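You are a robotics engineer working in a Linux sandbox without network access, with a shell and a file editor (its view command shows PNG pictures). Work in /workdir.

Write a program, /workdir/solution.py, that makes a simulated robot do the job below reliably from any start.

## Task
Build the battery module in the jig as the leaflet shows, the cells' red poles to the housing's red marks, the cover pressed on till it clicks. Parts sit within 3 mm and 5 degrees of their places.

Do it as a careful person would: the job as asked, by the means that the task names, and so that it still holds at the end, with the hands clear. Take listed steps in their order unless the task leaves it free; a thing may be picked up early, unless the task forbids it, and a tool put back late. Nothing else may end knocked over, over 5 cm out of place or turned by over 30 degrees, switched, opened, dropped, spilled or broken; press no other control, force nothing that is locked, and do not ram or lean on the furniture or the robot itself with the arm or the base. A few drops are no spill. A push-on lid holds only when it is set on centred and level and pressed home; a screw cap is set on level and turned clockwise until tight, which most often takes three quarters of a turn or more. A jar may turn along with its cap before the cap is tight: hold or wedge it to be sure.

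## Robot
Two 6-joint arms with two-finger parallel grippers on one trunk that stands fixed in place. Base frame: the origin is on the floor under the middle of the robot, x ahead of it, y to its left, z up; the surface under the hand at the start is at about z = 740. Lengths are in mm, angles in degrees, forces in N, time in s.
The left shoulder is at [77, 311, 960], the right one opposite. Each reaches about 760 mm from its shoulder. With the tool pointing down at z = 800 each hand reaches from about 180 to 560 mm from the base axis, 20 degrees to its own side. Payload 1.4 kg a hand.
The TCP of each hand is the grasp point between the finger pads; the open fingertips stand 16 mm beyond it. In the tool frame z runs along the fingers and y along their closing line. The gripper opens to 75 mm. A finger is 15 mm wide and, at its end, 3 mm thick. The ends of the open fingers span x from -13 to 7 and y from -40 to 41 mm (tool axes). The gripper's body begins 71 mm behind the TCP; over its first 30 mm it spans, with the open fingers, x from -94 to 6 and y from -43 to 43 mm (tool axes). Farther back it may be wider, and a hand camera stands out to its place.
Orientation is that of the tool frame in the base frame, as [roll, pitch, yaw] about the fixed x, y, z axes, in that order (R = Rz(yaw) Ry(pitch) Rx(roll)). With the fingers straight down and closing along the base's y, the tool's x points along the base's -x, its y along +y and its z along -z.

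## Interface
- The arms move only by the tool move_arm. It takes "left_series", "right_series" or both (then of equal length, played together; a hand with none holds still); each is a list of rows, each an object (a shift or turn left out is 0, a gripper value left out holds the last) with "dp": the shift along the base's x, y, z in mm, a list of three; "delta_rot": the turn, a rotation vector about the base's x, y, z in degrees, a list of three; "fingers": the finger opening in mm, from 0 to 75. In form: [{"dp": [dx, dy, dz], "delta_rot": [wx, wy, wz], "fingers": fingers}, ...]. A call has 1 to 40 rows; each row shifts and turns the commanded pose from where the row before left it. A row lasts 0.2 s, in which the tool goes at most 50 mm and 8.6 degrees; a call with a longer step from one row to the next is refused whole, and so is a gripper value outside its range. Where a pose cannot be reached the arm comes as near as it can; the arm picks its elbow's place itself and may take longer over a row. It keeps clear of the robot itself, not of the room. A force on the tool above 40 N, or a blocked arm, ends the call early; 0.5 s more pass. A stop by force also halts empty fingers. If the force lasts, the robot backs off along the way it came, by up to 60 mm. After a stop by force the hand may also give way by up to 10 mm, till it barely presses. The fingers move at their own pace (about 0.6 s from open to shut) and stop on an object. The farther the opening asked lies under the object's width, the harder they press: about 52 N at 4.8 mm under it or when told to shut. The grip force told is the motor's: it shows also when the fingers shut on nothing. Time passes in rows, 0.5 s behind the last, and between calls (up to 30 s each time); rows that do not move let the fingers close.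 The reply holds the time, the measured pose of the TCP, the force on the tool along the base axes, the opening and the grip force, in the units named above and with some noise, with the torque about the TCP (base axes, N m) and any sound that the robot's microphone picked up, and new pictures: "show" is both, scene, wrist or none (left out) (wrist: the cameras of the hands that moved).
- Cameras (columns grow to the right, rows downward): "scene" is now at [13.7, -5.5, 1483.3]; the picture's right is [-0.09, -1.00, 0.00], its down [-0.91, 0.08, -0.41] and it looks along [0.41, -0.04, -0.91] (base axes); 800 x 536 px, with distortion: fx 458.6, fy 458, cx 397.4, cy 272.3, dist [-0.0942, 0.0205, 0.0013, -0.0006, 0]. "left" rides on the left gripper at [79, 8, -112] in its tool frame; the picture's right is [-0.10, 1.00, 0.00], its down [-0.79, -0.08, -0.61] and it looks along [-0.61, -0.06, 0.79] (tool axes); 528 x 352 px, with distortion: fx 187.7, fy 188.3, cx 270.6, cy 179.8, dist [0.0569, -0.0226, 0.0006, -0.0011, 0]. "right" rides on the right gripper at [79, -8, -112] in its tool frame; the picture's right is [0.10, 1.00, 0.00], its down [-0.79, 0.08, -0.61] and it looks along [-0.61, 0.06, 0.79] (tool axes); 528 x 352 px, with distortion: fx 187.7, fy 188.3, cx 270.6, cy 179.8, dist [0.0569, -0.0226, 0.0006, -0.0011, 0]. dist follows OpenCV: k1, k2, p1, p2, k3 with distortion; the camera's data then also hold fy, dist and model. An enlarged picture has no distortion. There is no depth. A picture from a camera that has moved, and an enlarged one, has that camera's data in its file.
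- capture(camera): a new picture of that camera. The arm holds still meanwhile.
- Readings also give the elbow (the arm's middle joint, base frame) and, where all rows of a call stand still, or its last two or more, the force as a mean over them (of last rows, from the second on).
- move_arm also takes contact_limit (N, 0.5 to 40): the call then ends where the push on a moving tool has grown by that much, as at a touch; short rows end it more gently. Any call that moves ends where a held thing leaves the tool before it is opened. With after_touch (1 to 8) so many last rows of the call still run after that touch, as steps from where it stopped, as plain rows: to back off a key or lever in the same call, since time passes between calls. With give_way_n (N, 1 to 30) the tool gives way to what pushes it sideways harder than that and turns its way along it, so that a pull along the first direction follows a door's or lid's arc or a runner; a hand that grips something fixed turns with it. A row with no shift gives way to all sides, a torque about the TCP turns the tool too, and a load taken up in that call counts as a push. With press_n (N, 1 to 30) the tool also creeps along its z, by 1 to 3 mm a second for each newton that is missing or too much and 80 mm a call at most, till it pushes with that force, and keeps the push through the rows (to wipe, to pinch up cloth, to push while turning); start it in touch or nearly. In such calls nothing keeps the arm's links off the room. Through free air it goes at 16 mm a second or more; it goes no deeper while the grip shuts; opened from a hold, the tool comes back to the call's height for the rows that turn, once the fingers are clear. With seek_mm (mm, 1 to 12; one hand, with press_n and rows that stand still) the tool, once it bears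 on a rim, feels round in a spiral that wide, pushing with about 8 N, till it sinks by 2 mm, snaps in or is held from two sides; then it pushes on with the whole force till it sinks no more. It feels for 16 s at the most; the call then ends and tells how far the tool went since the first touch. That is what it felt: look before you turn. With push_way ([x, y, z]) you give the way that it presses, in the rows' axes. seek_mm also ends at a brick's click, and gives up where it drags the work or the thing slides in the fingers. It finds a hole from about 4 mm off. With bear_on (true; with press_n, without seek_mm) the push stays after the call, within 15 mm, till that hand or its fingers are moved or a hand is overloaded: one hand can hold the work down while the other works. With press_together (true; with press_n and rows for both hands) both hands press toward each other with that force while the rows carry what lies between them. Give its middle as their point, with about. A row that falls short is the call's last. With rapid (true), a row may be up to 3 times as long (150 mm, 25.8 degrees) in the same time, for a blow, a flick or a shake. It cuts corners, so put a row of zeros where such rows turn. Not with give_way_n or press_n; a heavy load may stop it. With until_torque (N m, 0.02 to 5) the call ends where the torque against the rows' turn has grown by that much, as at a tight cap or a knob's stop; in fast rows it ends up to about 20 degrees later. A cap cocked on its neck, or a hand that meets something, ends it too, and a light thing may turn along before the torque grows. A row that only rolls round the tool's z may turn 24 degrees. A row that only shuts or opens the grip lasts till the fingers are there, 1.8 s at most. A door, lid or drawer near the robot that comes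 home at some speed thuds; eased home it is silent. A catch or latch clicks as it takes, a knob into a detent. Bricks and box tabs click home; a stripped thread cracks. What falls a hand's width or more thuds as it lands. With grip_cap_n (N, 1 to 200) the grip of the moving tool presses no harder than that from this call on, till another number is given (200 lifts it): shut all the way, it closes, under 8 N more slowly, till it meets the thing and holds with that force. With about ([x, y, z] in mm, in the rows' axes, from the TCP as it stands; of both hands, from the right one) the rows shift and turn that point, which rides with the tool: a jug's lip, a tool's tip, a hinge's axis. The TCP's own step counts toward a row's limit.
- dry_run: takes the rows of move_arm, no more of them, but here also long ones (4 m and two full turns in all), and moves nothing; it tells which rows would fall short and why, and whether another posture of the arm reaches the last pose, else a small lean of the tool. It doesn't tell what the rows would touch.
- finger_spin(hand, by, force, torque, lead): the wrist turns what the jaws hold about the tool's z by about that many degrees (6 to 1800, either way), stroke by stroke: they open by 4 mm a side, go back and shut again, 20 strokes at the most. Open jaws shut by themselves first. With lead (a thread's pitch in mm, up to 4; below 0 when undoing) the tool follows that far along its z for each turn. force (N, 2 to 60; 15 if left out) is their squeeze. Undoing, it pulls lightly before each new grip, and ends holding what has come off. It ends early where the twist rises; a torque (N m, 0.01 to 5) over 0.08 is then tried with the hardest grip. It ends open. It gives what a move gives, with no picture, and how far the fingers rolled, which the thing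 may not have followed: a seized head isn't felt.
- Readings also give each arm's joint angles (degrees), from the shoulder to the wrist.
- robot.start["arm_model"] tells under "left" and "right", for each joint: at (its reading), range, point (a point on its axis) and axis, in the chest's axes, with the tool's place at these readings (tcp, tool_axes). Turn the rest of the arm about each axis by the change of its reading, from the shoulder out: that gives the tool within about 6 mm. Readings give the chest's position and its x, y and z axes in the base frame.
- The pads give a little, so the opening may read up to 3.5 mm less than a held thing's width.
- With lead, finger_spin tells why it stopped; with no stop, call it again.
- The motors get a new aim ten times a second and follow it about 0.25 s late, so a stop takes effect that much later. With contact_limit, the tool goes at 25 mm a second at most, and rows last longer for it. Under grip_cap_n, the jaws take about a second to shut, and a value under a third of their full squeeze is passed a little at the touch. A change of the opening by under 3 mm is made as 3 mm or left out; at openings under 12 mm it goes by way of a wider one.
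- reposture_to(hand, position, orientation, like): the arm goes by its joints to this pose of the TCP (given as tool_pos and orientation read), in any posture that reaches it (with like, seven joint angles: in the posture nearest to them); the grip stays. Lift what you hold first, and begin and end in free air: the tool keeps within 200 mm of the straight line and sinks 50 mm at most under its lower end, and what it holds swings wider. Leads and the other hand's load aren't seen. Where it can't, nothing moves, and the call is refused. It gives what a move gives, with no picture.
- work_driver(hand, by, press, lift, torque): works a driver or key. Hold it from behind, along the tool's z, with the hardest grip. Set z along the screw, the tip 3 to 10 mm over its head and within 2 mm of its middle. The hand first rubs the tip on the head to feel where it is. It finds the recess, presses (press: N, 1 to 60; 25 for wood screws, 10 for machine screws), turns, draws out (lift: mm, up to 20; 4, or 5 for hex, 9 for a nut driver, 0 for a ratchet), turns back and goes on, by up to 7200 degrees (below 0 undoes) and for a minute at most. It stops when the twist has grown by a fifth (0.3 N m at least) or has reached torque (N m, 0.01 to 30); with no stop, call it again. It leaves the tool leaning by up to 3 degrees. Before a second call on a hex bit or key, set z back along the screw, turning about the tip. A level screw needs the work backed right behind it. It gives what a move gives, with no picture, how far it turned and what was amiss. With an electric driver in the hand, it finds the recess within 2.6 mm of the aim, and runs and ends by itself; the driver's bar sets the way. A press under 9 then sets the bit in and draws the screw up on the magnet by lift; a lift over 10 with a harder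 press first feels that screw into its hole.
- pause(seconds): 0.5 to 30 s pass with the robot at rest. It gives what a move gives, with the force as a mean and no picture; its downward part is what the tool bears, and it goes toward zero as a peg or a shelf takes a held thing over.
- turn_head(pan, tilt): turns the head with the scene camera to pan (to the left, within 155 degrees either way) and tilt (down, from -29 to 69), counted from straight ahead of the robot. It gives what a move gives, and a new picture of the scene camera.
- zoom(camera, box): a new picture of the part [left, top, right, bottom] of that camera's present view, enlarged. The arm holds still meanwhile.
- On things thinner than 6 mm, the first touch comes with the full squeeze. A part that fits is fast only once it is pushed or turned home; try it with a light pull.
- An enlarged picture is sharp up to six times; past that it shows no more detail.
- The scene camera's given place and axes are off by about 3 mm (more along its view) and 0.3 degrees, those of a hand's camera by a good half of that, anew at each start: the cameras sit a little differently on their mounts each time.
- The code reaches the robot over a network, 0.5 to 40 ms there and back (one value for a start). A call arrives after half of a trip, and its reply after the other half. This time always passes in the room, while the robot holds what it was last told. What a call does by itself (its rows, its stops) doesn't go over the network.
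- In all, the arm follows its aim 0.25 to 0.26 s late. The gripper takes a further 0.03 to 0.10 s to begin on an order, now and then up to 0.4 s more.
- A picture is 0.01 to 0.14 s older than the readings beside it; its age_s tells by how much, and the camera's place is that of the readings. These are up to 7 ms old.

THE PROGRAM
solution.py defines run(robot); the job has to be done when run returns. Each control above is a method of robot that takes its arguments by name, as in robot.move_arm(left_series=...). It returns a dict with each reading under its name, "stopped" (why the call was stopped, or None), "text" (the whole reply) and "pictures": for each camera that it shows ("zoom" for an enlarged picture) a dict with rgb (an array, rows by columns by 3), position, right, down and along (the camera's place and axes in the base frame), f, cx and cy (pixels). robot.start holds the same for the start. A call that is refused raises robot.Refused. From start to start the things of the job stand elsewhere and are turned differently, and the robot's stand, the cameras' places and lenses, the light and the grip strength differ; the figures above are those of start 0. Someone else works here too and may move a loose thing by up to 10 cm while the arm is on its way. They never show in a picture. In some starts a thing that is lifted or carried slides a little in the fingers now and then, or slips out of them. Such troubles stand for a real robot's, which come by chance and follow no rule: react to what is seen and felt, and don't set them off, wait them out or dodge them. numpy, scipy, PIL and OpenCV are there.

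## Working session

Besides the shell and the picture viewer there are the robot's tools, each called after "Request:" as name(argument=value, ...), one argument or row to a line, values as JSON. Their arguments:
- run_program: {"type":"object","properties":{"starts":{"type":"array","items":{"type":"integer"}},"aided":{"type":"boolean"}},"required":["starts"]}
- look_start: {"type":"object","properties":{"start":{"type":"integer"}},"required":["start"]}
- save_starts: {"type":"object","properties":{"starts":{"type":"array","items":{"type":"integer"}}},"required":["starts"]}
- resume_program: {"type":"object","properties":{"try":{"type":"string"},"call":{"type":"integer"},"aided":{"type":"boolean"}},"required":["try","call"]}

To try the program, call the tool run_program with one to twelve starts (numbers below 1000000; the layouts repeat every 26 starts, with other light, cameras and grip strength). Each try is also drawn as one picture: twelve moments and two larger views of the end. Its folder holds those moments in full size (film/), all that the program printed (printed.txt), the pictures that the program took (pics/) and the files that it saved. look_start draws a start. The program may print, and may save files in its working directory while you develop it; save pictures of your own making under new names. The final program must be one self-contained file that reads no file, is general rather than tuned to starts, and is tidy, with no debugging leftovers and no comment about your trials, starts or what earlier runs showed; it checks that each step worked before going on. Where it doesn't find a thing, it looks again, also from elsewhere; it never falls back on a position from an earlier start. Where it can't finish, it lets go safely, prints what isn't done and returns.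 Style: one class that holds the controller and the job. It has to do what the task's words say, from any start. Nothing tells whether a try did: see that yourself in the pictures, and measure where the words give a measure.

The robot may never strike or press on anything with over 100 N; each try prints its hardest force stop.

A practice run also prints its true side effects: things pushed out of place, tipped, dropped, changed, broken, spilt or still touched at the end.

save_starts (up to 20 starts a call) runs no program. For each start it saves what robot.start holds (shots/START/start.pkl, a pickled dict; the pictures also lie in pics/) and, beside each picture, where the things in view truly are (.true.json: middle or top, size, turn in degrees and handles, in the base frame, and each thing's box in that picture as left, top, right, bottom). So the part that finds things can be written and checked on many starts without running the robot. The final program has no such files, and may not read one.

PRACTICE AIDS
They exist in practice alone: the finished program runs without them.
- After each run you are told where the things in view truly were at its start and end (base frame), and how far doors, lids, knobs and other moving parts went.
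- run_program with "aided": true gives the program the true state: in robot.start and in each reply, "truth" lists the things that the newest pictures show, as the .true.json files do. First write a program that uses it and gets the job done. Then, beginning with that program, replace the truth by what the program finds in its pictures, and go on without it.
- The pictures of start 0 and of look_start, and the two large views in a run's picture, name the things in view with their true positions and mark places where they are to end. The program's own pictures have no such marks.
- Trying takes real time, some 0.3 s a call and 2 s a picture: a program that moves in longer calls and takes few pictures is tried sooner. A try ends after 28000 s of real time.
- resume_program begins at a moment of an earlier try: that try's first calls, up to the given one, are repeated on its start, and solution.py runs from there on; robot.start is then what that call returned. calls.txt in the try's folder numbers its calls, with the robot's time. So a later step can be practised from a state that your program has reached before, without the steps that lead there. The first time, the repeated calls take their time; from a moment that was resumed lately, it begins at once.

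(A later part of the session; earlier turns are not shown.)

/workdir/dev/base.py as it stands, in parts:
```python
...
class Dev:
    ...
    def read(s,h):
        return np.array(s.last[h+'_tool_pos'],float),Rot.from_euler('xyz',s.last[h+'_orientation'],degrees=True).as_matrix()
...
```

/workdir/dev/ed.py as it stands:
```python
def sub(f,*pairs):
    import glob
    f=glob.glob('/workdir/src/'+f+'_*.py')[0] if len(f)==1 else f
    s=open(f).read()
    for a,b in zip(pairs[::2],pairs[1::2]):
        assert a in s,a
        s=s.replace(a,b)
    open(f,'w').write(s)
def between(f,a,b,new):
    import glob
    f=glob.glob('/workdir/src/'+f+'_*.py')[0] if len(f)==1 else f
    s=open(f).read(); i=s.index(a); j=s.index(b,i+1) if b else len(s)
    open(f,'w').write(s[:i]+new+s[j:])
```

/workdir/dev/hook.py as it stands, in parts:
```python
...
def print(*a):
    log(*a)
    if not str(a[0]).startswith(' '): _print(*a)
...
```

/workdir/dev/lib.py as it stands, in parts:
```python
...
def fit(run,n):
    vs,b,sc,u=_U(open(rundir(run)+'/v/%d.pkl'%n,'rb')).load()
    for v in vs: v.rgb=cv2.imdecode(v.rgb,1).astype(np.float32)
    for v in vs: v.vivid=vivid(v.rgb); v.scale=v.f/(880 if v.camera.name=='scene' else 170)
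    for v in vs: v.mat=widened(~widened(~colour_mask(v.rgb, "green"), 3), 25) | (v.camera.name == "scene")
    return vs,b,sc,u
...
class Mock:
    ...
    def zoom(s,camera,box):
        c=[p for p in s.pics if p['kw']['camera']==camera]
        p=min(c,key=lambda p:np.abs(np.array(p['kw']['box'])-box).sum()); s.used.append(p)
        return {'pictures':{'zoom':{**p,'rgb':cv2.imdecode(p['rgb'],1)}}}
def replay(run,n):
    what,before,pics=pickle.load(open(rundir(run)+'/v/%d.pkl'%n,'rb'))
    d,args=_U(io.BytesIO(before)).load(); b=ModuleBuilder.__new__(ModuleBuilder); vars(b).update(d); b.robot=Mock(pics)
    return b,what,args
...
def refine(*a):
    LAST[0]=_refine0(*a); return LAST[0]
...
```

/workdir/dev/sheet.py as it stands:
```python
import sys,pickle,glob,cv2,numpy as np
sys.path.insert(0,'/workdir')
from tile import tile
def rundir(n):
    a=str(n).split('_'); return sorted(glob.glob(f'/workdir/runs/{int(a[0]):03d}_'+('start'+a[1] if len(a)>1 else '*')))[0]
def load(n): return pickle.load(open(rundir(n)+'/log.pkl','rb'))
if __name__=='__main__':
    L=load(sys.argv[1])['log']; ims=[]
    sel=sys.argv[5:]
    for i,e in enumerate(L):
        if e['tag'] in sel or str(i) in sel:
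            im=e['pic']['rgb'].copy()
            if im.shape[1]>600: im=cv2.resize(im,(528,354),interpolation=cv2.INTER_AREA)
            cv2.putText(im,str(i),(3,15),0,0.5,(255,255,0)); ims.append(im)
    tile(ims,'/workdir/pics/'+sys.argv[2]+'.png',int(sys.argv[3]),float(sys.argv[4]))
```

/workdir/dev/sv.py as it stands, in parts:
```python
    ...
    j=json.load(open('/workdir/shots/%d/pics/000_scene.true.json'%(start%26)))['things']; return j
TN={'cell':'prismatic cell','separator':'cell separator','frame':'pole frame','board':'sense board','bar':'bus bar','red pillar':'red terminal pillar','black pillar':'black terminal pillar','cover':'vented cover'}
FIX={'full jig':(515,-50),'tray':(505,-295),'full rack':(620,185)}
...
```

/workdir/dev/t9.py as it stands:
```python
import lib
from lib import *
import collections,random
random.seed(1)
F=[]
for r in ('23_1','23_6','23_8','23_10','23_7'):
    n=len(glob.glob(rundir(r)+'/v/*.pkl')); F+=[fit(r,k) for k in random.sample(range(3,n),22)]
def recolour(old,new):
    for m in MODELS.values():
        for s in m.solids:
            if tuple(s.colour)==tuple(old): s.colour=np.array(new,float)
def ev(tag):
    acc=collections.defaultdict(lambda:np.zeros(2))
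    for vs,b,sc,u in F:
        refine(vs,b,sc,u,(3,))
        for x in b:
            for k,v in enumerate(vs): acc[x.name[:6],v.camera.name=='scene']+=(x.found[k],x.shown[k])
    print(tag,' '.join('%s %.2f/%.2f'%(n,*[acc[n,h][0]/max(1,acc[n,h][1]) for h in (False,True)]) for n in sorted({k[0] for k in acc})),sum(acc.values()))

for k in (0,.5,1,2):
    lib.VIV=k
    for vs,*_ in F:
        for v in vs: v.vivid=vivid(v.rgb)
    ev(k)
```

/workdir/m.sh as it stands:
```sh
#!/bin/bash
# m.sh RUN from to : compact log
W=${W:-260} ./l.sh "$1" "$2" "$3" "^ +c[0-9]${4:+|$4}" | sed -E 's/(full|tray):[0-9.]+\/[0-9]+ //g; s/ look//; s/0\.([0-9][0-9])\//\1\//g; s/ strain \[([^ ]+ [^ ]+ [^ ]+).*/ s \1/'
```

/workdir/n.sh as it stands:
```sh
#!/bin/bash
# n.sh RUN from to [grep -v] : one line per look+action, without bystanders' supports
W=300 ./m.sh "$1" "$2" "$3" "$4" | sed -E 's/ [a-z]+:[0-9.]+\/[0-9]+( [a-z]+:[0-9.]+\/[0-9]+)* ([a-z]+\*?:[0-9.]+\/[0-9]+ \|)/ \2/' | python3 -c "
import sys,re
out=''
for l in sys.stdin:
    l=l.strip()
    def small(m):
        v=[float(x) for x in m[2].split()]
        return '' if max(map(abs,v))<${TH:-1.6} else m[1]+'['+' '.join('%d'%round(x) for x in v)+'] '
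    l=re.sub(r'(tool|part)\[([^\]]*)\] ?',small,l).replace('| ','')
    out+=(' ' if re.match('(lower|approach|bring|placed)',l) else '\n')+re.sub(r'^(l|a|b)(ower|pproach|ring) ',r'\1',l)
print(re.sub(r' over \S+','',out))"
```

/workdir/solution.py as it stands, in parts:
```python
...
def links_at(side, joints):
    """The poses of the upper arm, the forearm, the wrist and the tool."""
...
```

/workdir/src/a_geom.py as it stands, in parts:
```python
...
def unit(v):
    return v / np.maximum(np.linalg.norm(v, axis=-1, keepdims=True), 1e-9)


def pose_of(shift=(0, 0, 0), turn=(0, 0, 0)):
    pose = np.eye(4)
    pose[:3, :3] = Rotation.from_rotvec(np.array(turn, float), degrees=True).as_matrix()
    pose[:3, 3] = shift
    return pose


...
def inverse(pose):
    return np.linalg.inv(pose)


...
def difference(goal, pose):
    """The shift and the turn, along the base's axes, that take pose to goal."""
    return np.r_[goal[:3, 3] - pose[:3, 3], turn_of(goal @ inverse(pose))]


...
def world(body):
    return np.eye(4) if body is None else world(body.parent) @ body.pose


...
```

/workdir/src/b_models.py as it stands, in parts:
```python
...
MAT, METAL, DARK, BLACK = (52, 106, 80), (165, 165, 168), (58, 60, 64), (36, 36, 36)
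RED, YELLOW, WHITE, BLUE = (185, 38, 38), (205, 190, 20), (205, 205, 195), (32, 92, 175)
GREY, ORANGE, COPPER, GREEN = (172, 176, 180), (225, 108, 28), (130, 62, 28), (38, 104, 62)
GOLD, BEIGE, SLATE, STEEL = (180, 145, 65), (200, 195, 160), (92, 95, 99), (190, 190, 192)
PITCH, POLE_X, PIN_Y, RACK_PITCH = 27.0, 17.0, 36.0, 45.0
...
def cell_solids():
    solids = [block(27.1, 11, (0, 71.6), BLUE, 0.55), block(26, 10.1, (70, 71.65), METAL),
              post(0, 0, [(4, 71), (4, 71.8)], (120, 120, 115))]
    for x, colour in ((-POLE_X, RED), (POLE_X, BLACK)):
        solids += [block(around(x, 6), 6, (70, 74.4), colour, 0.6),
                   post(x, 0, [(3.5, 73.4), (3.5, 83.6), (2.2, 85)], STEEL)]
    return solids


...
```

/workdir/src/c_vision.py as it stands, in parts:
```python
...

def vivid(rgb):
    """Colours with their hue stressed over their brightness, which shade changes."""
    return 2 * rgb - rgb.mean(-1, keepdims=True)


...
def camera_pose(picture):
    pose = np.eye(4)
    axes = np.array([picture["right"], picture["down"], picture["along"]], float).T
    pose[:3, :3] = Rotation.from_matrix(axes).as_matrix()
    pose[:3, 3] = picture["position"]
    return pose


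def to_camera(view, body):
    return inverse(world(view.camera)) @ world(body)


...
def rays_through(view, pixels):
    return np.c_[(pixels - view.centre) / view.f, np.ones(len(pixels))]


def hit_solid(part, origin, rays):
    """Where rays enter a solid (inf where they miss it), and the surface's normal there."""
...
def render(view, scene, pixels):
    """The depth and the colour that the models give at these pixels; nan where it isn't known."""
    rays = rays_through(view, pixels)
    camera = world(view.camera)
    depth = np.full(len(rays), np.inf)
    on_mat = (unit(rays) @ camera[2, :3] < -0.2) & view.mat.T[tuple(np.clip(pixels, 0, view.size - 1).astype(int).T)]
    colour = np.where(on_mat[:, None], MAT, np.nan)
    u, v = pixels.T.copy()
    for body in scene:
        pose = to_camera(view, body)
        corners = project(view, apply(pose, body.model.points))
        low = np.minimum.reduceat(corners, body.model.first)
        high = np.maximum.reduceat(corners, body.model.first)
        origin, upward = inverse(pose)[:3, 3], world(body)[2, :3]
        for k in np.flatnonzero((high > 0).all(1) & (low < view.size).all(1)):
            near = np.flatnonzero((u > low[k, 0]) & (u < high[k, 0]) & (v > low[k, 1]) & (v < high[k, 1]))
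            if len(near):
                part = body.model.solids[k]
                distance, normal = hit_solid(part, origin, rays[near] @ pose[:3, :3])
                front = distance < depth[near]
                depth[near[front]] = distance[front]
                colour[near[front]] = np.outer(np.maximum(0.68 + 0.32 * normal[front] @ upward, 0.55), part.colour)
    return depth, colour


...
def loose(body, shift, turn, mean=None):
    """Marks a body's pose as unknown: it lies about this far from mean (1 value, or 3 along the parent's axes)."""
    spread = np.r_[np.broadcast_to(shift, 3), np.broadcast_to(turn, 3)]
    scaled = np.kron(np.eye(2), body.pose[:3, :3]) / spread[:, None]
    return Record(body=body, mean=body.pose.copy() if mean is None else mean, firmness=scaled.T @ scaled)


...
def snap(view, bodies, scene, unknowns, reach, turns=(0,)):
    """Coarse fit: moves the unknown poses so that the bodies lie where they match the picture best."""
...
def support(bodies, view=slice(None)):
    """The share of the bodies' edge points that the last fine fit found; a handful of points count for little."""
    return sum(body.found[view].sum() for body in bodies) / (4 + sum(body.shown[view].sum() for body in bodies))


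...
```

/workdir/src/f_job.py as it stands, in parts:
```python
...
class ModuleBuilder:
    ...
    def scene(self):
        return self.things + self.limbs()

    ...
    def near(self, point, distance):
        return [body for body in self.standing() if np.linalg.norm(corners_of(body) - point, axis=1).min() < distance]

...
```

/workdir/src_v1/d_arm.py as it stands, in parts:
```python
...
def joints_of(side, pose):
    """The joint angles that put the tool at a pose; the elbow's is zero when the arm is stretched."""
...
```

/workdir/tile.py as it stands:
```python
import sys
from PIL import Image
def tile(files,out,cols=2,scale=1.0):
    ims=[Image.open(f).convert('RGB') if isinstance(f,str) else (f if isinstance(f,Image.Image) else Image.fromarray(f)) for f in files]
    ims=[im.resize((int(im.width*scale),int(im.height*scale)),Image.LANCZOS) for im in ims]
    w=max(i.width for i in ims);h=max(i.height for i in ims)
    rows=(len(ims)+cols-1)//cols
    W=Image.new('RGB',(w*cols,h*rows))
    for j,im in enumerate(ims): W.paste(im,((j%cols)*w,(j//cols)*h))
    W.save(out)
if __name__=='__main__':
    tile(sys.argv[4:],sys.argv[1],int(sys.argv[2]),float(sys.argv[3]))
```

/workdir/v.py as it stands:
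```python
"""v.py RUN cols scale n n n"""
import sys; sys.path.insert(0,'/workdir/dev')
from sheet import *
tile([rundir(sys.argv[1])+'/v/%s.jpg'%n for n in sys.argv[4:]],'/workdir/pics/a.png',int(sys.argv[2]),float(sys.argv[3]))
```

View /workdir/pics/a.png

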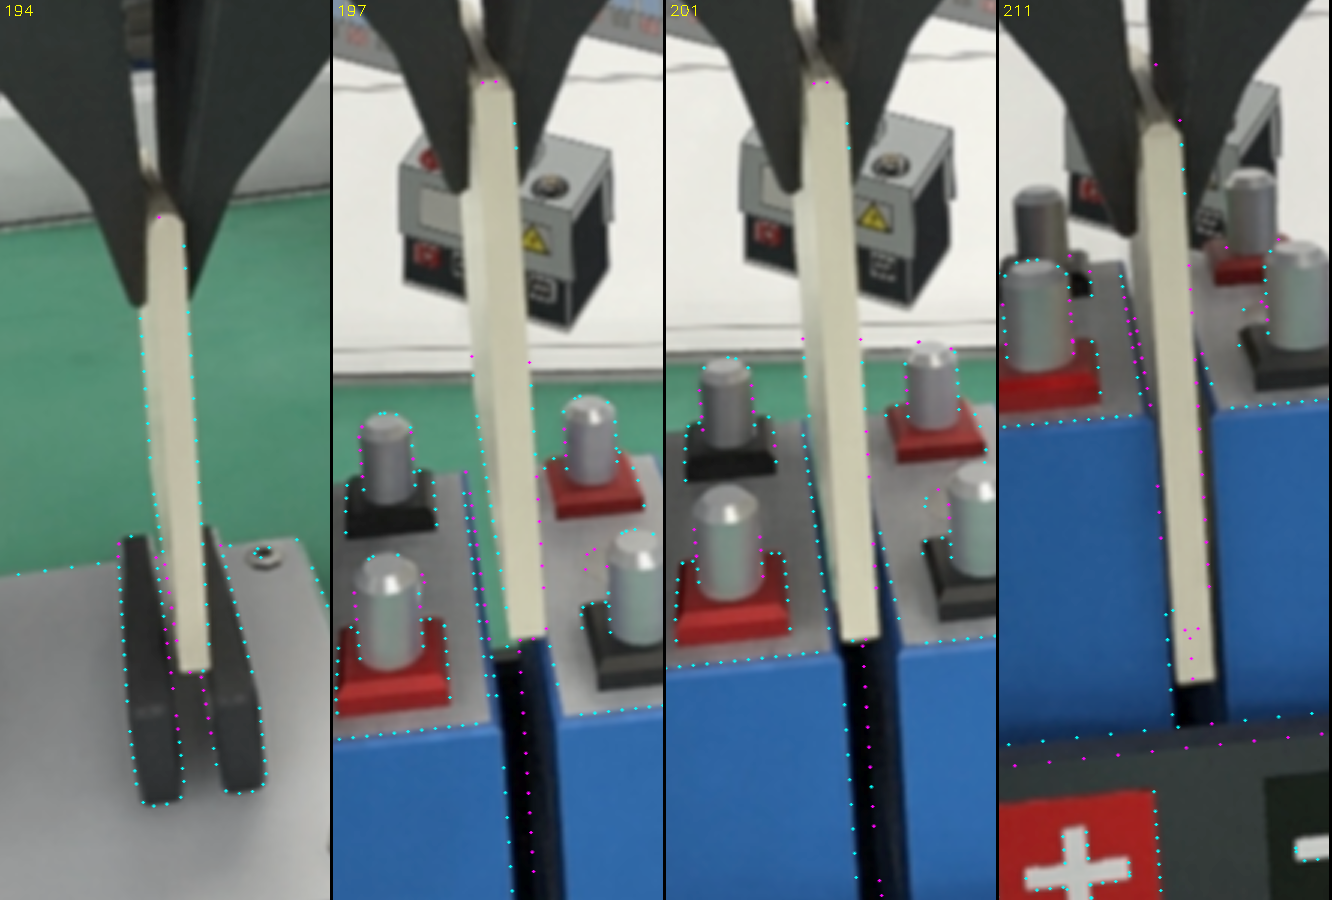

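```bash
cd /workdir/dev && cat > t12.py <<'EOF'
from lib import *
import random,collections
random.seed(2)
def rend(view,scene,pixels):
    rays=rays_through(view,pixels); depth=np.full(len(rays),np.inf); col=np.full((len(rays),3),np.nan); N=np.zeros((len(rays),3))
    for body in scene:
        pose=to_camera(view,body)
        for part in body.model.solids:
            d,n=hit_solid(part,inverse(pose)[:3,3],rays@pose[:3,:3]); f=d<depth; depth[f]=d[f]; col[f]=part.colour; N[f]=n[f]@world(body)[:3,:3].T
    return col,N,-unit(rays)@world(view.camera)[:3,:3].T
D={}
for r in ('23_1','23_6','23_8','23_10','23_7','23_4','23_5','22_0'):
    n=len(glob.glob(rundir(r)+'/v/*.pkl')); rows=[]
    for k in random.sample(range(3,n),30):
        vs,b,sc,u=fit(r,k)
        for v in vs:
            P=np.random.rand(1500,2)*(v.size-3)+1; col,N,V=rend(v,sc,P); i=P.round().astype(int); o=v.rgb[i[:,1],i[:,0]]
            g=np.abs(cv2.Laplacian(v.rgb[...,1],-1,ksize=5))[i[:,1],i[:,0]]
            ok=np.isfinite(col[:,0])&(g<60)
            rows.append(np.c_[col,o,N,(N*V).sum(1),np.full(len(P),['scene','left','right'].index(v.camera.name))][ok])
    D[r]=np.vstack(rows)
pickle.dump(D,open('/tmp/shade.pkl','wb'))
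for r,R in D.items():
  out=[]
  for cam in (0,1,2):
    A=R[(R[:,-1]==cam)&(R[:,:3].max(1)>100)]; y=A[:,3:6].sum(1)/A[:,:3].sum(1); X=np.c_[np.ones(len(A)),A[:,6:10]]; w=np.ones(len(y))
    for _ in range(10): c=np.linalg.lstsq(X*w[:,None],y*w,rcond=None)[0]; w=1/np.sqrt(np.abs(y-X@c)+.05)
    out+=[c]
  print(r,*out)
R=np.vstack(list(D.values()))
for name in 'BEIGE BLUE METAL WHITE GREY STEEL DARK ORANGE COPPER RED'.split():
    A=R[(R[:,:3]==globals()[name]).all(1)]; s=''
    for hand in (0,1):
        for nm,d in (('top',(0,0,1)),('front',(-1,0,0)),('left',(0,1,0)),('right',(0,-1,0))):
            m=(A[:,6:9]@d>.85)&((A[:,-1]>0)==hand); s+=' %s %.2f'%(nm,np.median(A[m,3:6].sum(1)/A[m,:3].sum(1))) if m.sum()>15 else ' %s  -  '%nm
        s+=' |'
    print('%7s'%name,s)
EOF
python t12.py
```

```text
23_1 [ 0.78 -1.   -0.06  1.61 -1.77] [ 0.6  -0.17 -0.01  0.29 -0.01] [ 0.53 -0.15  0.1   0.13  0.02]
23_6 [ 0.58 -0.67  0.05  0.97 -0.76] [ 0.54 -0.24  0.02  0.3  -0.07] [ 0.68 -0.02  0.29  0.03 -0.  ]
23_8 [ 0.47 -1.13  0.01  1.69 -1.44] [ 0.16 -0.24  0.06  0.46  0.48] [ 0.67 -0.11  0.19  0.15  0.04]
23_10 [ 0.48 -1.17 -0.06  1.46 -1.23] [ 0.32  0.09 -0.1   0.11  0.91] [ 0.77 -0.35  0.05  0.24 -0.13]
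23_7 [ 0.76 -0.44  0.02  0.79 -0.88] [ 0.34 -0.54 -0.05  0.59 -0.13] [ 0.55 -0.16  0.11  0.04  0.17]
23_4 [ 0.65 -0.37  0.    0.55 -0.44] [ 0.46 -0.2   0.04  0.13  0.31] [ 0.55 -0.13  0.11  0.07  0.17]
23_5 [ 0.55 -0.79  0.13  1.13 -1.01] [ 0.32 -0.45 -0.1   0.4   0.17] [ 0.48 -0.01  0.24  0.03  0.3 ]
22_0 [ 0.71 -0.57  0.06  0.97 -0.9 ] [ 0.56 -0.14  0.17  0.15  0.17] [ 0.68  0.02  0.3  -0.    0.12]
  BEIGE  top 0.86 front 0.90 left  -   right  -   | top 0.49 front 0.90 left 0.78 right 0.70 |
   BLUE  top 1.08 front 0.84 left 0.58 right 0.65 | top 0.90 front 0.80 left 0.77 right 0.49 |
  METAL  top 0.87 front 0.70 left  -   right  -   | top 0.76 front 0.69 left  -   right 0.41 |
  WHITE  top 0.99 front 0.69 left  -   right  -   | top 0.85 front 0.81 left  -   right 0.40 |
   GREY  top 1.07 front 0.86 left  -   right  -   | top 0.96 front 0.77 left 0.72 right  -   |
  STEEL  top 0.80 front 0.59 left  -   right  -   | top 0.62 front 0.56 left 0.54 right 0.43 |
   DARK  top 0.68 front 0.72 left 0.68 right  -   | top 0.77 front 0.63 left 0.58 right 0.63 |
 ORANGE  top 1.04 front 0.63 left  -   right  -   | top 0.90 front 0.53 left  -   right 0.36 |
 COPPER  top 1.02 front  -   left  -   right  -   | top 0.75 front 0.58 left  -   right  -   |
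    RED  top 0.76 front 0.70 left  -   right  -   | top 0.66 front 0.61 left  -   right 0.47 |
```

```bash
cd /workdir/dev && python - <<'EOF'
from ed import *
sub('c','origin, upward = inverse(pose)[:3, 3], world(body)[2, :3]','origin, light = inverse(pose)[:3, 3], LIGHT @ world(body)[:3, :3]','np.maximum(0.68 + 0.32 * normal[front] @ upward, 0.55)','np.maximum(AMBIENT + normal[front] @ light, 0.5)',
'def vivid(','AMBIENT, LIGHT = 0.68, np.array([0.0, 0.0, 0.32])\n\n\ndef vivid(')
s=open('t9.py').read(); s=s[:s.index("for k in (0,.5,1,2)")]+'''
ev('base')
lib.AMBIENT,lib.LIGHT=.62,np.array([-.18,0,.36]); ev('light')
recolour(BEIGE,(225,220,185)); ev('beige')
recolour(METAL,(140,140,143)); ev('metal')
recolour(STEEL,(160,160,162)); ev('steel')
recolour(DARK,(50,52,55)); ev('dark')
lib.AMBIENT,lib.LIGHT=.56,np.array([-.2,0,.42]); ev('light2')
'''
open('t9.py','w').write(s.replace("x.name[:6]","x.name[:3]+x.name[-1]").replace("'%s %.2f/%.2f'%(n,*[acc","'%s %d/%d'%(n,*[100*acc"))
EOF
python t9.py
```

```text
base barr 76/78 blar 95/98 boad 90/94 cell 82/71 covr 91/91 frae 85/85 fulg 97/91 fulk 91/77 houg 93/91 redr 90/93 sepr 70/73 tray 87/93 [73493. 85754.]
light barr 74/79 blar 95/98 boad 93/98 cell 83/72 covr 91/92 frae 85/86 fulg 94/93 fulk 92/83 houg 94/91 redr 90/93 sepr 74/85 tray 90/86 [75583. 86887.]
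beige barr 74/79 blar 96/98 boad 94/98 cell 83/72 covr 92/92 frae 86/86 fulg 94/93 fulk 91/83 houg 94/91 redr 90/92 sepr 74/85 tray 89/86 [75511. 86817.]
metal barr 74/78 blar 95/98 boad 93/98 cell 83/69 covr 91/92 frae 87/87 fulg 89/91 fulk 91/79 houg 94/91 redr 90/92 sepr 78/86 tray 88/87 [73667. 85367.]
steel barr 74/78 blar 95/98 boad 94/98 cell 81/68 covr 92/92 frae 88/87 fulg 89/91 fulk 91/79 houg 94/91 redr 89/93 sepr 78/86 tray 86/86 [73139. 85097.]
dark barr 74/79 blar 96/98 boad 94/98 cell 81/68 covr 92/92 frae 87/87 fulg 89/91 fulk 91/78 houg 94/91 redr 91/92 sepr 78/86 tray 87/86 [72997. 84971.]
light2 barr 74/79 blar 95/98 boad 93/98 cell 81/69 covr 92/92 frae 86/87 fulg 84/88 fulk 89/75 houg 94/91 redr 90/92 sepr 77/84 tray 87/82 [71792. 84323.]
```

```bash
cd /workdir/dev && python - <<'EOF'
from ed import *
sub('c','AMBIENT, LIGHT = 0.68, np.array([0.0, 0.0, 0.32])','AMBIENT, LIGHT = 0.62, np.array([-0.18, 0.0, 0.36])')
sub('b','(200, 195, 160)','(222, 217, 183)','(70, 71.65), METAL)','(70, 71.65), (150, 150, 153))')
EOF
cd ..; grep -n "^cell\|^==\|FERRY" runs/026_start7/log.txt | cut -c1-110; ./n.sh 26_7 'cell 4' 'cell 2' 'examine|has ' | tail -22 | cut -c1-170
```

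```text
4:== cell 1 call 6 t 5
266:== cell 4 call 261 t 356
267:      #74 choose [502.8 116.7 740.   -0.4   0.1   6.8] left merit 14.7 q [22.5 49.9 60.4 56.5 -6.9 28.6] F
469:cell 4: the cell isn't seen to sit in its place
495:== cell 2 call 469 t 564
496:      #140 choose [396.3 188.2 740.1   0.3  -0.4  -4.5] left merit 14.5 q [ 18.   27.9  98.2  50.   14.2 -
617:cell 2: the right arm stopped in row 4 (right hand): the arm was blocked; the commanded pose is now the me
791:      #229 choose [482.3 212.7 740.    0.3  -0.4   5.9] left merit 14.5 q [ 11.3  42.   74.4  58.8  13.9 -
924:== cell 3 call 872 t 1000
925:      #271 choose [410.7  31.5 756.1  37.9  99.2  89.9] left merit 12.8 q [ 48.   47.3  86.7  35.5 -28.2 -
930:cell 3: a cell is no longer where it was seen
955:      #274 choose [368.6  64.8 753.5 -85.4  40.5 -38.5] left merit 6.4 q [15.4 66.7 49.9 83.5 25.6 50.5] F
1019:      #289 choose [345.8 -86.4 752.5  30.4 112.  109.4] left merit 8.7 q [ 36.1  51.9  72.2  50.1  46.1 -
1150:cell 3: the right arm stopped in row 2 (right hand): the arm was blocked; the commanded pose is now the m
1319:cell 3: the right arm stopped in row 2 (right hand): the force on the tool passed its limit at 44 N (the 
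1321:cell 3: the right arm stopped in row 12 (right hand): the force on the tool passed its limit at 47 N (the
1323:cell 3: the right arm stopped in row 3 (right hand): the force on the tool passed its limit at 40 N (the 
1325:cell 3: the right arm stopped in row 1 (right hand): the force on the tool passed its limit at 88 N (the 
#120 d3 cell*:87/171 tool[2 1 2 0 0 0] T[-2 -0 0 0 4.] l[-0.7 -2.2 -38.6 -2.5 3 -0.2] s -0.2 3.4 -1.4
#121 d3 cell*:89/177 tool[1 1 2 0 0 0] T[-3 -0 0 -1 4.] l[-3.5 -1.9 -39.8 -2.4 3.9 0.6] s -0.3 3.6 -2.4
#122 d3 cell*:88/158 tool[0 1 -2 -1 1 0] T[-1 0 0 0 3.] l[-0.1 -1.2 -35.6 -1.7 2.3 -0.5] s 1.5 4.3 -1.7
#123 d3 cell*:87/153 T[-1 1 -0 0 3.] l[-0.1 -1.3 -33 -1.3 2.3 -0.7] s 1.4 4.7 -0.8
#124 d3 cell*:89/154 T[-1 -0 0 -0 3.] l[-0.6 -1.8 -31.5 -1.9 2.6 -0.4] s 1.7 6.7 -0.1
#125 d3 cell*:89/152 T[-2 -0 1 -0 3.] l[-0.6 -1.8 -29.3 -2 2.5 -0 ] s 2.2 6 0
#126 d3 cell*:92/153 T[-2 -0 0 -0 3.] l[-0.1 -1.1 -26.6 -1.2 2.5 -0.2] s 2.8 6.1 -0.3
#127 d3 cell*:91/133 T[-2 -0 0 -0 3.] l[-0.4 -1 -23.6 -1.2 2.4 -0.1] s 2.5 5.4 1.5
#128 d3 cell*:92/115 T[-2 -0 1 -0 3.] l[-0.4 -0.8 -18.9 -1 2.4 -0.2] s 2.6 5.1 -0.1
#129 d3 cell*:92/103 T[-2 -0 0 -0 3.] l[-0.6 -0.8 -15.7 -1.1 2.6 -0.2] s 2 5.6 1.6
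#130 d3 cell*:88/97 T[-2 -0 0 -0 3.] l[-0.6 -0.7 -14.4 -1 2.5 -0.1] s 2.8 5.8 3.1
#131 d3 cell*:89/96 T[-2 -0 0 -0 3.] l[-0.6 -0.7 -13.6 -0.9 2.4 -0.2] s 3.3 5.8 4.3
#132 d3 cell*:90/66 tool[-1 -1 -2 0 0 0] T[-2 -1 1 -0 2.] l[-0.4 -0.1 -8.9 -0.5 1.9 -0 ] s 4.1 6.1 1.1
#133 d3 cell*:89/66 T[-2 -1 1 -0 2.] l[-0.5 -0.1 -8.8 -0.5 1.9 -0.1] s 3.9 5.9 4.3
#134 d3 cell*:83/49 T[-2 -1 4 -0 2.] l[-0.4 0.1 -6.4 -0.5 1.4 0 ] s 3.1 5.7 0.9
#135 d3 cell*:64/18 tool[-3 -1 -2 0 1 0] T[-1 -1 1 -1 2.] l[-1 0.5 -1.6 -0.4 1.9 0.5] s 6.3 6.7 2.4
#136 d3 cell*:61/14 T[-1 -1 1 -1 2.] l[-1.1 0.6 -1.3 -0.3 1.9 0.3] s 5.8 5.8 3.9
#137 d3 cell*:67/14 T[-1 -0 1 -1 2.] l[-1.2 0.6 -1.2 -0.2 1.9 0.3] s 5.9 5.4 4.9
#138 d6 UNSEEN cell:08/84 T[1 0 -0 -0 0.] placed [2.4 0.7 0.1 -0 0 -0.1] 0.07954545454545454
cell 4: the cell isn't seen to sit in its place
#139 stock 16 pictures
== cell 2 call 469 t 564
```

```bash
cd /workdir; sed -n '460,466p;585,620p' runs/026_start7/log.txt | sed -E 's/ +/ /g; s/\[ /[/g; s/(full|tray|hous):[0-9.]+\/[0-9]+ //g' | cut -c1-190; python v.py 26_7 2 0.7 138 $(sed -n '585,620p' runs/026_start7/log.txt | grep -o '#[0-9]*' | tr -d '#' | tail -3)
```

```text
 c439 follow nudge r 1 [525.2 -91.1 826.1] F [-3.8 2.8 7.9] w 53.5 52.7 
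 #137 d3 cell:0.71/138 cell*:0.67/14 | T[-1. -0. 1. -1. 2.] 
 lower [-1.2 0.6 -1.2 -0.2 1.9 0.3] over -38.8 strain [5.9 5.4 4.9 1.6 -1.3 0.2] [-3.8, 2.8, 7.9]
 c442 follow draw_back r 3 [526.7 -89.8 827.6] F [7.2 5.6 3.5] w 53.5 53.1 
 c443 set_fingers draw_back r 2 [527. -94. 826.3] F [-2.5 -0.1 -0.1] w 63.6 0.0 
 c444 follow draw_back r 6 [526.3 -95. 845.3] F [6.1 4. -0.1] w 63.6 0.2 
 c445 follow glide r 4 [540. -94.1 877. ] F [-7.8 -3.7 -1.7] w 74.6 0.2 
 c549 follow glide r 5 [518.2 -49.9 871.7] F [-0.1 0.8 0.3] w 53.5 53.0 
 #169 d5 cell:0.69/171 cell:0.67/194 cell*:0.53/123 | tool[4.8 1.8 3.1 1.3 -1.1 -0.5] T[6. 4. 10. 0. 1.] 
 bring [-4.8 -2.4 -8.5 -2. 2.6 0.4] [-2.7 -1.6 3. ]
 lower [-5.5 1.3 -62.5 -2. 2.6 0.3] over 22.5 strain [0. 0. 0. 0. -0. 0.] [-0.1, 0.8, 0.3]
 c552 follow nudge r 3 [515.2 -47.4 863.3] F [-10.1 -4.9 -3.3] w 53.5 52.7 
 #170 d3 cell:0.69/169 cell:0.66/123 cell*:0.83/176 | tool[-7. -7. -9.7 -1. 1.8 -0.1] T[-1. -0. 0. 1. 0.] 
 lower [8.1 7.5 -43.8 -0.5 -0.2 -0. ] over 3.8 strain [0.1 0.3 -1.4 0.1 0.1 0. ] [-10.1, -4.9, -3.3]
 c555 follow nudge r 3 [519.8 -43.3 861.8] F [4.8 2.9 -1.5] w 53.5 53.3 
 #171 d3 cell:0.71/166 cell:0.67/130 cell*:0.84/171 | tool[-5.3 -2.7 -5.6 0.1 0.4 -0.3] T[-1. 0. 1. 0. 1.] 
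 lower [5.6 4.7 -41. -0.7 0.3 -0.4] over 1.0 strain [-0.7 -1.3 -1.4 0.3 0.2 0.3] [4.8, 2.9, -1.5]
 c558 follow nudge r 2 [523.6 -40.7 858.5] F [7.4 2.7 -3. ] w 53.5 53.0 
 #172 d3 cell:0.64/154 cell:0.65/126 cell*:0.85/184 | tool[-2.9 -0.9 0.4 0.4 -0.5 0. ] T[-3. 0. 3. -0. 3.] 
 lower [1.3 1.3 -40.4 -1.4 1.7 -0.2] over 0.4 strain [-0.5 -1.6 -3.7 -0. 0.3 0.5] [7.4, 2.7, -3.0]
 c561 follow nudge r 1 [536.1 -34.9 861.8] F [5.6 1.6 -1.8] w 53.5 52.9 
 #173 d3 UNSEEN cell*:0.54/141 | T[9. 7. 18. -0. 3.] 
 lower [-13.3 -5.4 -41.3 -2.8 5. -0.2] over 1.3 strain [11.6 3.3 1.1 1.3 -2.9 0.9] [5.6, 1.6, -1.8]
 c564 follow nudge r 3 [525.8 -41.2 855. ] F [7.2 3.5 -2.8] w 53.5 53.2 right hand out of reach, approached as far as the arm can: row 3 (row 3: the arm can't take that pose from this postur
 #174 d3 cell:0.54/173 cell:0.62/178 cell*:0.59/180 | tool[3.7 3.8 8.1 0.7 -1.5 0.1] T[7. 3. 11. -0. 3.] 
 lower [-8.5 -3.2 -46.6 -1.7 3.6 -0.2] over 6.6 strain [0. 0. 0. -0. 0. -0.] [7.2, 3.5, -2.8]
 c567 follow nudge r 3 [549.2 -31.5 874.2] F [-1.6 -1.9 14.3] w 53.5 53.1 
 #175 d3 UNSEEN cell*:0.48/125 | T[26. 17. 44. 0. 3.] 
 lower [-34. -14.7 -58.3 -5.1 10.1 -0.2] over 18.3 strain [29.8 12.1 21.5 3.7 -8. 0.2] [-1.6, -1.9, 14.3]
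 c570 follow nudge r 11 [524.1 -41.8 853.5] F [4.3 2.7 -3.6] w 53.5 52.5 right hand out of reach, approached as far as the arm can: row 4 (row 4: the arm can't take that pose from this postu
 #176 d3 cell:0.63/181 cell:0.79/190 cell*:0.76/148 | tool[7.8 1.1 1.7 0.2 0.2 -0.3] part[-0.3 0.1 -0. 0.4 0. 1. ] T[-3. -0. -10. -1. 5.] 
 lower [-15.8 -5.2 -49.9 -1.8 2.9 1.1] over 9.9 strain [0. 0. 0. 0. 0. -0.] [4.3, 2.7, -3.6]
 c573 follow nudge r 4 [545.2 -35. 868.6] F [-2.2 -2.7 4.5] w 53.5 52.3 
 #177 d3 UNSEEN cell*:0.46/134 | T[29. 17. 36. 0. 3.] 
 lower [-34.6 -10.8 -54.5 -3.7 8.7 -0.3] over 14.5 strain [31.9 10.1 18.5 3. -8.6 0.1] [-2.2, -2.7, 4.5]
 c576 follow nudge r 11 [518.4 -46.7 855.2] F [5. 2.5 -3.6] w 53.5 53.1 right hand out of reach, approached as far as the arm can: row 4 (row 4: joint 4 at its end (1 is at the shoulder); sh
 #178 d3 cell:0.70/184 cell:0.80/187 cell*:0.73/172 | tool[1.6 1.7 3.7 0.4 -0.9 -0. ] T[-4. -1. -9. -1. 5.] 
 lower [-11.4 -1. -54.4 -1. 2.7 0.6] over 14.4 strain [0. 0. 0. -0. -0. 0.] [5.0, 2.5, -3.6]
 c579 follow nudge r 4 [550.1 -28.1 905.9] F [-7.8 -5.6 7.6] w 53.5 53.2 stopped in row 4 (right hand): the arm was blocked; the commanded pose is now the measured one stops so far: 1 stoppe
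cell 2: the right arm stopped in row 4 (right hand): the arm was blocked; the commanded pose is now the measured one
 c580 follow travel r 16 [347.7 -32.1 826. ] F [-6.5 -3. 21.7] w 54.0 52.8 stops so far: 1
 #179 d12 cell*:0.80/199 | tool[-22.7 -21.3 -16. -3.2 3.7 0.7] part[7.2 -0. -2.4 -0.4 6. -0.8] T[-8. -5. 1. 0. 15.] 
 bring [52.7 44.1 19.7 10.6 -10.4 -1.7] [0. 0. 0.]
```

View /workdir/pics/a.png

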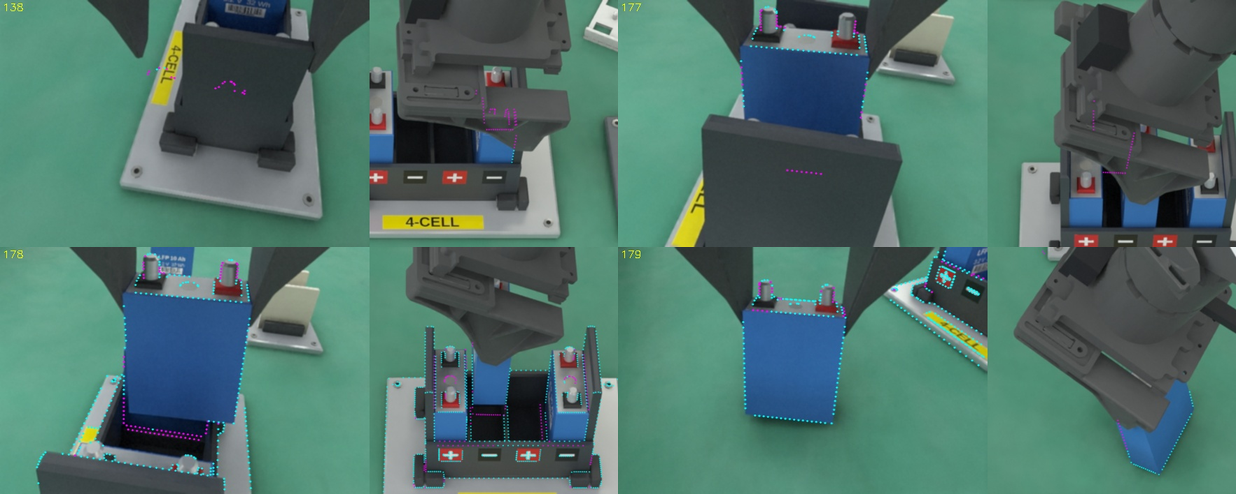

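```bash
cd /workdir/dev; cat mv.py; python - <<'EOF'
from lib import *
def moves(run):
    f=open(rundir(run)+'/moves.pkl','rb')
    while True:
        try: yield pickle.load(f)
        except EOFError: return
np.set_printoptions(precision=1)
for m in moves('26_7'):
    if 436<m['n']<446 or 540<m['n']<581: print(m['n'],m['clock'],'aim',joints_of('right',m['aims'][-1]),'read',joints_of('right',m['read']),'q',m['q'])
EOF
grep "c564\|c570\|c576" ../runs/026_start7/log.txt | cut -c90-400
```

```text
from lib import *
def moves(run):
    f=open(rundir(run)+'/moves.pkl','rb'); out=[]
    while True:
        try: out.append(pickle.load(f))
        except EOFError: return out
if __name__=='__main__':
    M=moves(sys.argv[1]); prev={}
    for m in M:
        a=joints_of(m['side'],m['aims'][-1]); r=joints_of(m['side'],m['read'])
        if int(sys.argv[2])<=m['n']<=int(sys.argv[3]) and m['side'] in prev:
            f=lambda v:' '.join('%5.2f'%x for x in v)
            print(m['n'],m['who'][1][:5],len(m['aims']),'d',f(a-prev[m['side']]),'| lag',f(r-a))
        prev[m['side']]=a
    print(a)
439 317.1 aim [ 26.   67.9  20.8  91.1   7.8 -69.1] read [ 26.   67.8  19.6  90.5   8.6 -69.3] q [26.0, 67.8, 0.0, 33.5, 76.7, 81.4, -69.3]
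442 318.6 aim [ 26.   67.9  19.2  90.9   8.6 -69.3] read [ 26.   68.5  17.9  91.3   8.6 -69.3] q [26.0, 68.5, 0.0, 31.6, 77.6, 81.4, -69.3]
443 319.8 aim [ 26.   67.9  19.2  90.9   8.6 -69.3] read [ 25.9  68.2  18.8  91.    7.6 -69.5] q [25.9, 68.1, 0.0, 32.7, 77.1, 82.4, -69.5]
444 321.5 aim [ 26.   69.6  11.1  97.2   8.6 -69.3] read [ 25.9  70.4  10.3  97.7   7.5 -69.6] q [25.9, 70.1, 0.0, 24.6, 83.7, 82.5, -69.6]
445 322.9 aim [ 26.2  60.   23.8  89.5   6.7 -70. ] read [ 25.9  59.9  23.8  87.6   5.8 -70.7] q [25.9, 59.8, 0.0, 37.9, 73.6, 84.2, -70.6]
543 412.8 aim [ 28.4  44.9  51.8  76.2  23.1 -64.7] read [ 28.6  44.8  52.   75.   22.9 -64.3] q [28.6, 44.7, 0.0, 65.9, 61.2, 67.1, -64.3]
546 414.6 aim [ 26.9  53.6  36.7  82.7  23.7 -66. ] read [ 27.   53.3  37.   82.4  23.4 -66.1] q [26.9, 53.3, 0.0, 50.8, 68.7, 66.5, -66.2]
549 416.5 aim [ 25.3  62.4  21.1  87.8  24.  -67.2] read [ 25.2  63.3  18.6  90.4  24.3 -67.1] q [25.2, 63.1, 0.0, 32.7, 76.4, 65.7, -67.1]
552 418.9 aim [ 25.7  63.8  18.7  90.6  23.8 -66.9] read [ 25.6  64.   19.1  90.   24.3 -67. ] q [25.6, 63.9, 0.0, 32.9, 76.3, 65.7, -67.1]
555 420.6 aim [ 26.   68.1  11.1  93.3  23.8 -66.6] read [ 25.8  67.3  13.   92.5  24.2 -67.1] q [25.7, 67.2, 0.0, 26.9, 78.7, 65.7, -67.1]
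558 422.1 aim [ 26.   69.4   8.7  93.5  24.  -66.2] read [ 25.9  69.3   9.9  93.   24.2 -67. ] q [25.8, 69.5, 0.0, 23.2, 79.5, 65.7, -67.0]
561 423.2 aim [ 26.2  67.7  12.6  90.9  23.8 -66.1] read [ 26.   67.2  13.5  87.8  23.9 -67.3] q [25.9, 67.2, 0.0, 27.4, 73.9, 66.1, -67.3]
564 425.2 aim [ 25.7  74.1   0.   97.9  23.6 -66.6] read [ 25.9  70.7   7.7  93.8  23.7 -67.2] q [25.9, 70.4, 0.0, 22.2, 79.7, 66.3, -67.2]
567 427.5 aim [ 26.   64.5  20.6  87.1  23.7 -67.1] read [ 25.8  62.7  20.3  80.6  23.6 -67.6] q [25.7, 62.6, 0.0, 34.2, 66.8, 66.4, -67.6]
570 429.6 aim [ 25.5  73.6   0.   99.5  23.5 -67.6] read [ 25.8  72.6   4.3  96.   23.9 -66.9] q [25.8, 72.4, 0.0, 18.4, 82.2, 66.1, -67.0]
573 432.1 aim [ 26.1  65.5  19.2  89.5  23.8 -67.4] read [ 25.9  63.3  20.   82.   22.8 -68. ] q [25.8, 63.3, 0.0, 33.7, 68.3, 67.1, -68.1]
576 434.4 aim [ 25.4  74.2   0.  100.9  23.6 -68.2] read [ 25.8  72.1   4.9  97.7  23.5 -67.8] q [25.7, 72.2, 0.0, 18.3, 84.1, 66.5, -67.8]
579 437.3 aim [ 25.9  61.9  26.1  85.9  24.  -68. ] read [ 25.4  57.2  24.7  77.9  25.8 -68.2] q [25.4, 57.2, 0.0, 38.5, 64.1, 64.2, -68.2]
580 441.1 aim [ 41.3  29.   89.6  41.6   8.3 -23.4] read [ 41.6  28.7  90.3  45.3   9.1 -22.7] q [41.5, 28.7, 0.0, 104.2, 31.5, 80.8, -22.8]
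 out of reach, approached as far as the arm can: row 3 (row 3: the arm can't take that pose from this posture; short by 4.0 mm and 0.0 degrees)
d out of reach, approached as far as the arm can: row 4 (row 4: the arm can't take that pose from this posture; short by 3.0 mm and 0.0 degrees)
d out of reach, approached as far as the arm can: row 4 (row 4: joint 4 at its end (1 is at the shoulder); short by 5.0 mm and 0.0 degrees)
```

```bash
cd /workdir/dev; cat > t13.py <<'EOF'
from lib import *
np.set_printoptions(precision=1)
for n in [133,136,137,138]+list(range(166,180)):
    b,what,(arm,point,doubt,target,head)=replay('26_7',n); t0=arm.tool.pose; best=(0,)
    v=b.zoom(arm.camera,point,85+4*doubt); bodies=b.near(point,140); q0=joints_of('right',arm.read)
    for de in (0,4,8,-4,12):
      for dw in (0,-4,4):
        L=links_at('right',joints_of('right',t0)); 
        arm.tool.pose=L[1]@pose_of(turn=(0,de,0))@inverse(L[1])@L[2]@pose_of(turn=(0,dw,0))@inverse(L[2])@t0; u=loose(arm.tool,15,6)
        snap(v,bodies,b.scene(),[u],60,(-4,0,4)); refine([v],bodies,b.scene(),[u],(20,12,6,3))
        if support(bodies)>best[0]: best=(support(bodies),arm.tool.pose)
    print(n,'%.2f'%best[0],'read',q0,'true-read q',joints_of('right',best[1])-q0,'pose',difference(best[1],arm.read))
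EOF
python t13.py | tr -s ' '
```

```text
133 0.90 read [ 26. 65.1 23.2 89. 8.6 -69.2] true-read q [ 0.8 -9.3 17.7 -12.6 -0.1 6.5] pose [-12.2 3.8 0.2 1.8 -2.7 -5.6]
136 0.87 read [ 25.9 67.8 19.6 90.5 8.6 -69.3] true-read q [ 0.8 -10.7 20.6 -14.2 -0.1 6.4] pose [-13.6 3.1 -0.3 1.8 -2.8 -5.5]
137 0.87 read [ 26. 67.8 19.6 90.5 8.6 -69.3] true-read q [ 0.8 -10.8 20.8 -14.3 -0.2 6.4] pose [-13.5 2.8 -0.2 1.8 -2.8 -5.6]
138 0.79 read [ 25.9 59.9 23.8 87.6 5.8 -70.7] true-read q [ 0.6 -9.1 23.7 -12.6 -0.2 6.4] pose [-36.6 -10.9 -30.2 -0.6 2.6 -5.7]
166 0.88 read [ 28.7 44.9 51.7 75. 22.9 -64.2] true-read q [ 1. -4.9 8.5 -8.1 -0.8 6.7] pose [-8.6 5.1 1.3 1.3 -1.5 -5.2]
167 0.87 read [ 28.6 44.8 52. 75. 22.9 -64.3] true-read q [ 1.1 -4.8 8.3 -8. -0.8 6.8] pose [-8.4 5.3 1.3 1.2 -1.5 -5.2]
168 0.90 read [ 27. 53.3 37. 82.4 23.4 -66.1] true-read q [ 0.9 -6.4 11.6 -9.6 -0.8 6.6] pose [-9.1 3.7 0.9 1.1 -1.5 -5.2]
169 0.86 read [ 25.2 63.3 18.6 90.4 24.3 -67.1] true-read q [ 0.8 -11.2 18.8 -14.7 -0.8 6.5] pose [-2.9 6. 12.9 2.3 -3.8 -5.2]
170 0.90 read [ 25.6 64. 19.1 90. 24.3 -67. ] true-read q [ 0.5 -11.3 21.1 -14.8 -0.8 6.4] pose [-10.1 -0.9 2.6 1.1 -2.1 -5.5]
171 0.95 read [ 25.8 67.3 13. 92.5 24.2 -67.1] true-read q [ 0.4 -14.3 27.2 -18.1 -0.8 6.3] pose [-12.8 -2.4 1.6 1.3 -2.2 -5.4]
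172 0.93 read [ 25.9 69.3 9.9 93. 24.2 -67. ] true-read q [ 0.5 -16.9 31.9 -20.9 -0.9 6.3] pose [-14. -2.5 4.2 1.7 -2.9 -5.3]
173 0.88 read [ 26. 67.2 13.5 87.8 23.9 -67.3] true-read q [ 0.4 -16.5 33.7 -20.6 -0.9 6.2] pose [-27.1 -9.7 -9.2 0.8 -0.6 -5.4]
174 0.80 read [ 25.9 70.7 7.7 93.8 23.7 -67.2] true-read q [ 0.7 -18.4 33. -22.5 -0.9 6.3] pose [-9. 2.1 13.7 2.6 -4.7 -5.2]
175 0.96 read [ 25.8 62.7 20.3 80.6 23.6 -67.6] true-read q [ 0.3 -12.9 30.5 -16.7 -0.6 6.1] pose [-40.4 -16.3 -29.4 -0.6 3.4 -5.3]
176 0.79 read [ 25.8 72.6 4.3 96. 23.9 -66.9] true-read q [ 0.4 -16.9 29.4 -20.7 -0.7 6. ] pose [ 1. 4.1 18.9 2.9 -5. -5.2]
177 0.97 read [ 25.9 63.3 20. 82. 22.8 -68. ] true-read q [ 0.3 -13.8 30.7 -17.5 -0.6 6.1] pose [-36.3 -14.9 -21.4 0. 1.9 -5.4]
178 0.82 read [ 25.8 72.1 4.9 97.7 23.5 -67.8] true-read q [ 0.5 -16.7 28.3 -20.5 -0.8 6.3] pose [ 3.2 5.8 21.3 3. -5.7 -5.4]
179 0.96 read [ 41.6 28.7 90.3 45.3 9.1 -22.7] true-read q [ 0.7 -3.2 7.8 -4.5 0.8 5.4] pose [-26.4 -9.2 -10.3 1. 2.2 -4.2]
```

```bash
cd /workdir/dev; cat > t14.py <<'EOF'
from lib import *
np.set_printoptions(precision=1)
for n in [137,138]+list(range(168,180)):
    b,what,(arm,point,doubt,target,head)=replay('26_7',n); P=b.robot.pics
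    tr=lambda p:[(t['centre'],t['tilt']) for t in (p['truth']['things'] if isinstance(p['truth'],dict) else p['truth']) if t['name']=='prismatic cell' and t['centre'][2]>797]
    print(n,'zoom-read minus move-read',difference(camera_pose(P[0])@inverse(arm.camera.pose),arm.read),P[0]['age_s'],[tr(p) for p in P])
EOF
python t14.py | tr -s ' '; sed -n '556,572p' ../runs/026_start7/calls.txt | tr '\n' ';'
```

```text
137 zoom-read minus move-read [-1.2 1.6 -1.7 -0.2 0. -0.1] 0.021 [[], []]
138 zoom-read minus move-read [-0.5 1.6 -1.3 -0.1 -0.2 -0.2] 0.035 [[], []]
168 zoom-read minus move-read [-1.4 1.7 -1.2 -0.2 0.2 -0. ] 0.041 [[([481.0, -43.0, 846.0], 0)], [([481.0, -43.0, 846.0], 1)]]
169 zoom-read minus move-read [-0.9 2. -0.6 -0.1 0. -0.1] 0.034 [[([517.0, -40.0, 856.0], 3)], [([510.0, -44.0, 847.0], 1)]]
170 zoom-read minus move-read [-1.2 1.5 -0.6 -0.2 0.1 -0. ] 0.029 [[([507.0, -45.0, 839.0], 1)], [([506.0, -45.0, 838.0], 0)]]
171 zoom-read minus move-read [-1.7 1.4 -1.8 -0.2 0.2 -0.1] 0.024 [[([508.0, -43.0, 835.0], 1)], [([508.0, -43.0, 835.0], 1)]]
172 zoom-read minus move-read [-0.5 2.2 -0.9 -0. -0. -0. ] 0.051 [[([511.0, -40.0, 834.0], 2)], [([513.0, -40.0, 832.0], 3)]]
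173 zoom-read minus move-read [-0.6 2. -0.3 -0.1 -0.1 -0.1] 0.029 [[([512.0, -41.0, 825.0], 4)], [([513.0, -41.0, 818.0], 3)]]
174 zoom-read minus move-read [-0.9 2.1 -1.4 -0.1 -0. -0.1] 0.049 [[([519.0, -36.0, 839.0], 4)], [([512.0, -39.0, 830.0], 3)]]
175 zoom-read minus move-read [-0.9 2. -0.6 -0.1 0.1 -0.1] 0.033 [[([512.0, -44.0, 817.0], 5)], [([513.0, -44.0, 808.0], 3)]]
176 zoom-read minus move-read [-1.9 1.1 -0.7 -0.2 0.3 -0. ] 0.037 [[([528.0, -34.0, 846.0], 3)], [([530.0, -33.0, 854.0], 5)]]
177 zoom-read minus move-read [-0.9 2. -0.8 -0.1 0.1 -0. ] 0.029 [[([512.0, -46.0, 820.0], 4)], [([513.0, -46.0, 813.0], 3)]]
178 zoom-read minus move-read [-1.1 1.4 -1.2 -0.2 0.1 -0.1] 0.053 [[([524.0, -37.0, 851.0], 3)], [([526.0, -36.0, 858.0], 5)]]
179 zoom-read minus move-read [-1.3 1.5 -2.1 -0. 0.3 -0.1] 0.038 [[], []]
556 420.6 s zoom;557 420.9 s zoom;558 422.1 s move_arm;559 422.1 s zoom;560 422.3 s zoom;561 423.2 s move_arm;562 423.3 s zoom;563 423.7 s zoom;564 425.2 s move_arm;565 425.3 s zoom;566 425.6 s zoom;567 427.5 s move_arm;568 427.5 s zoom;569 427.9 s zoom;570 429.6 s move_arm;571 429.7 s zoom;572 430.0 s zoom;
```

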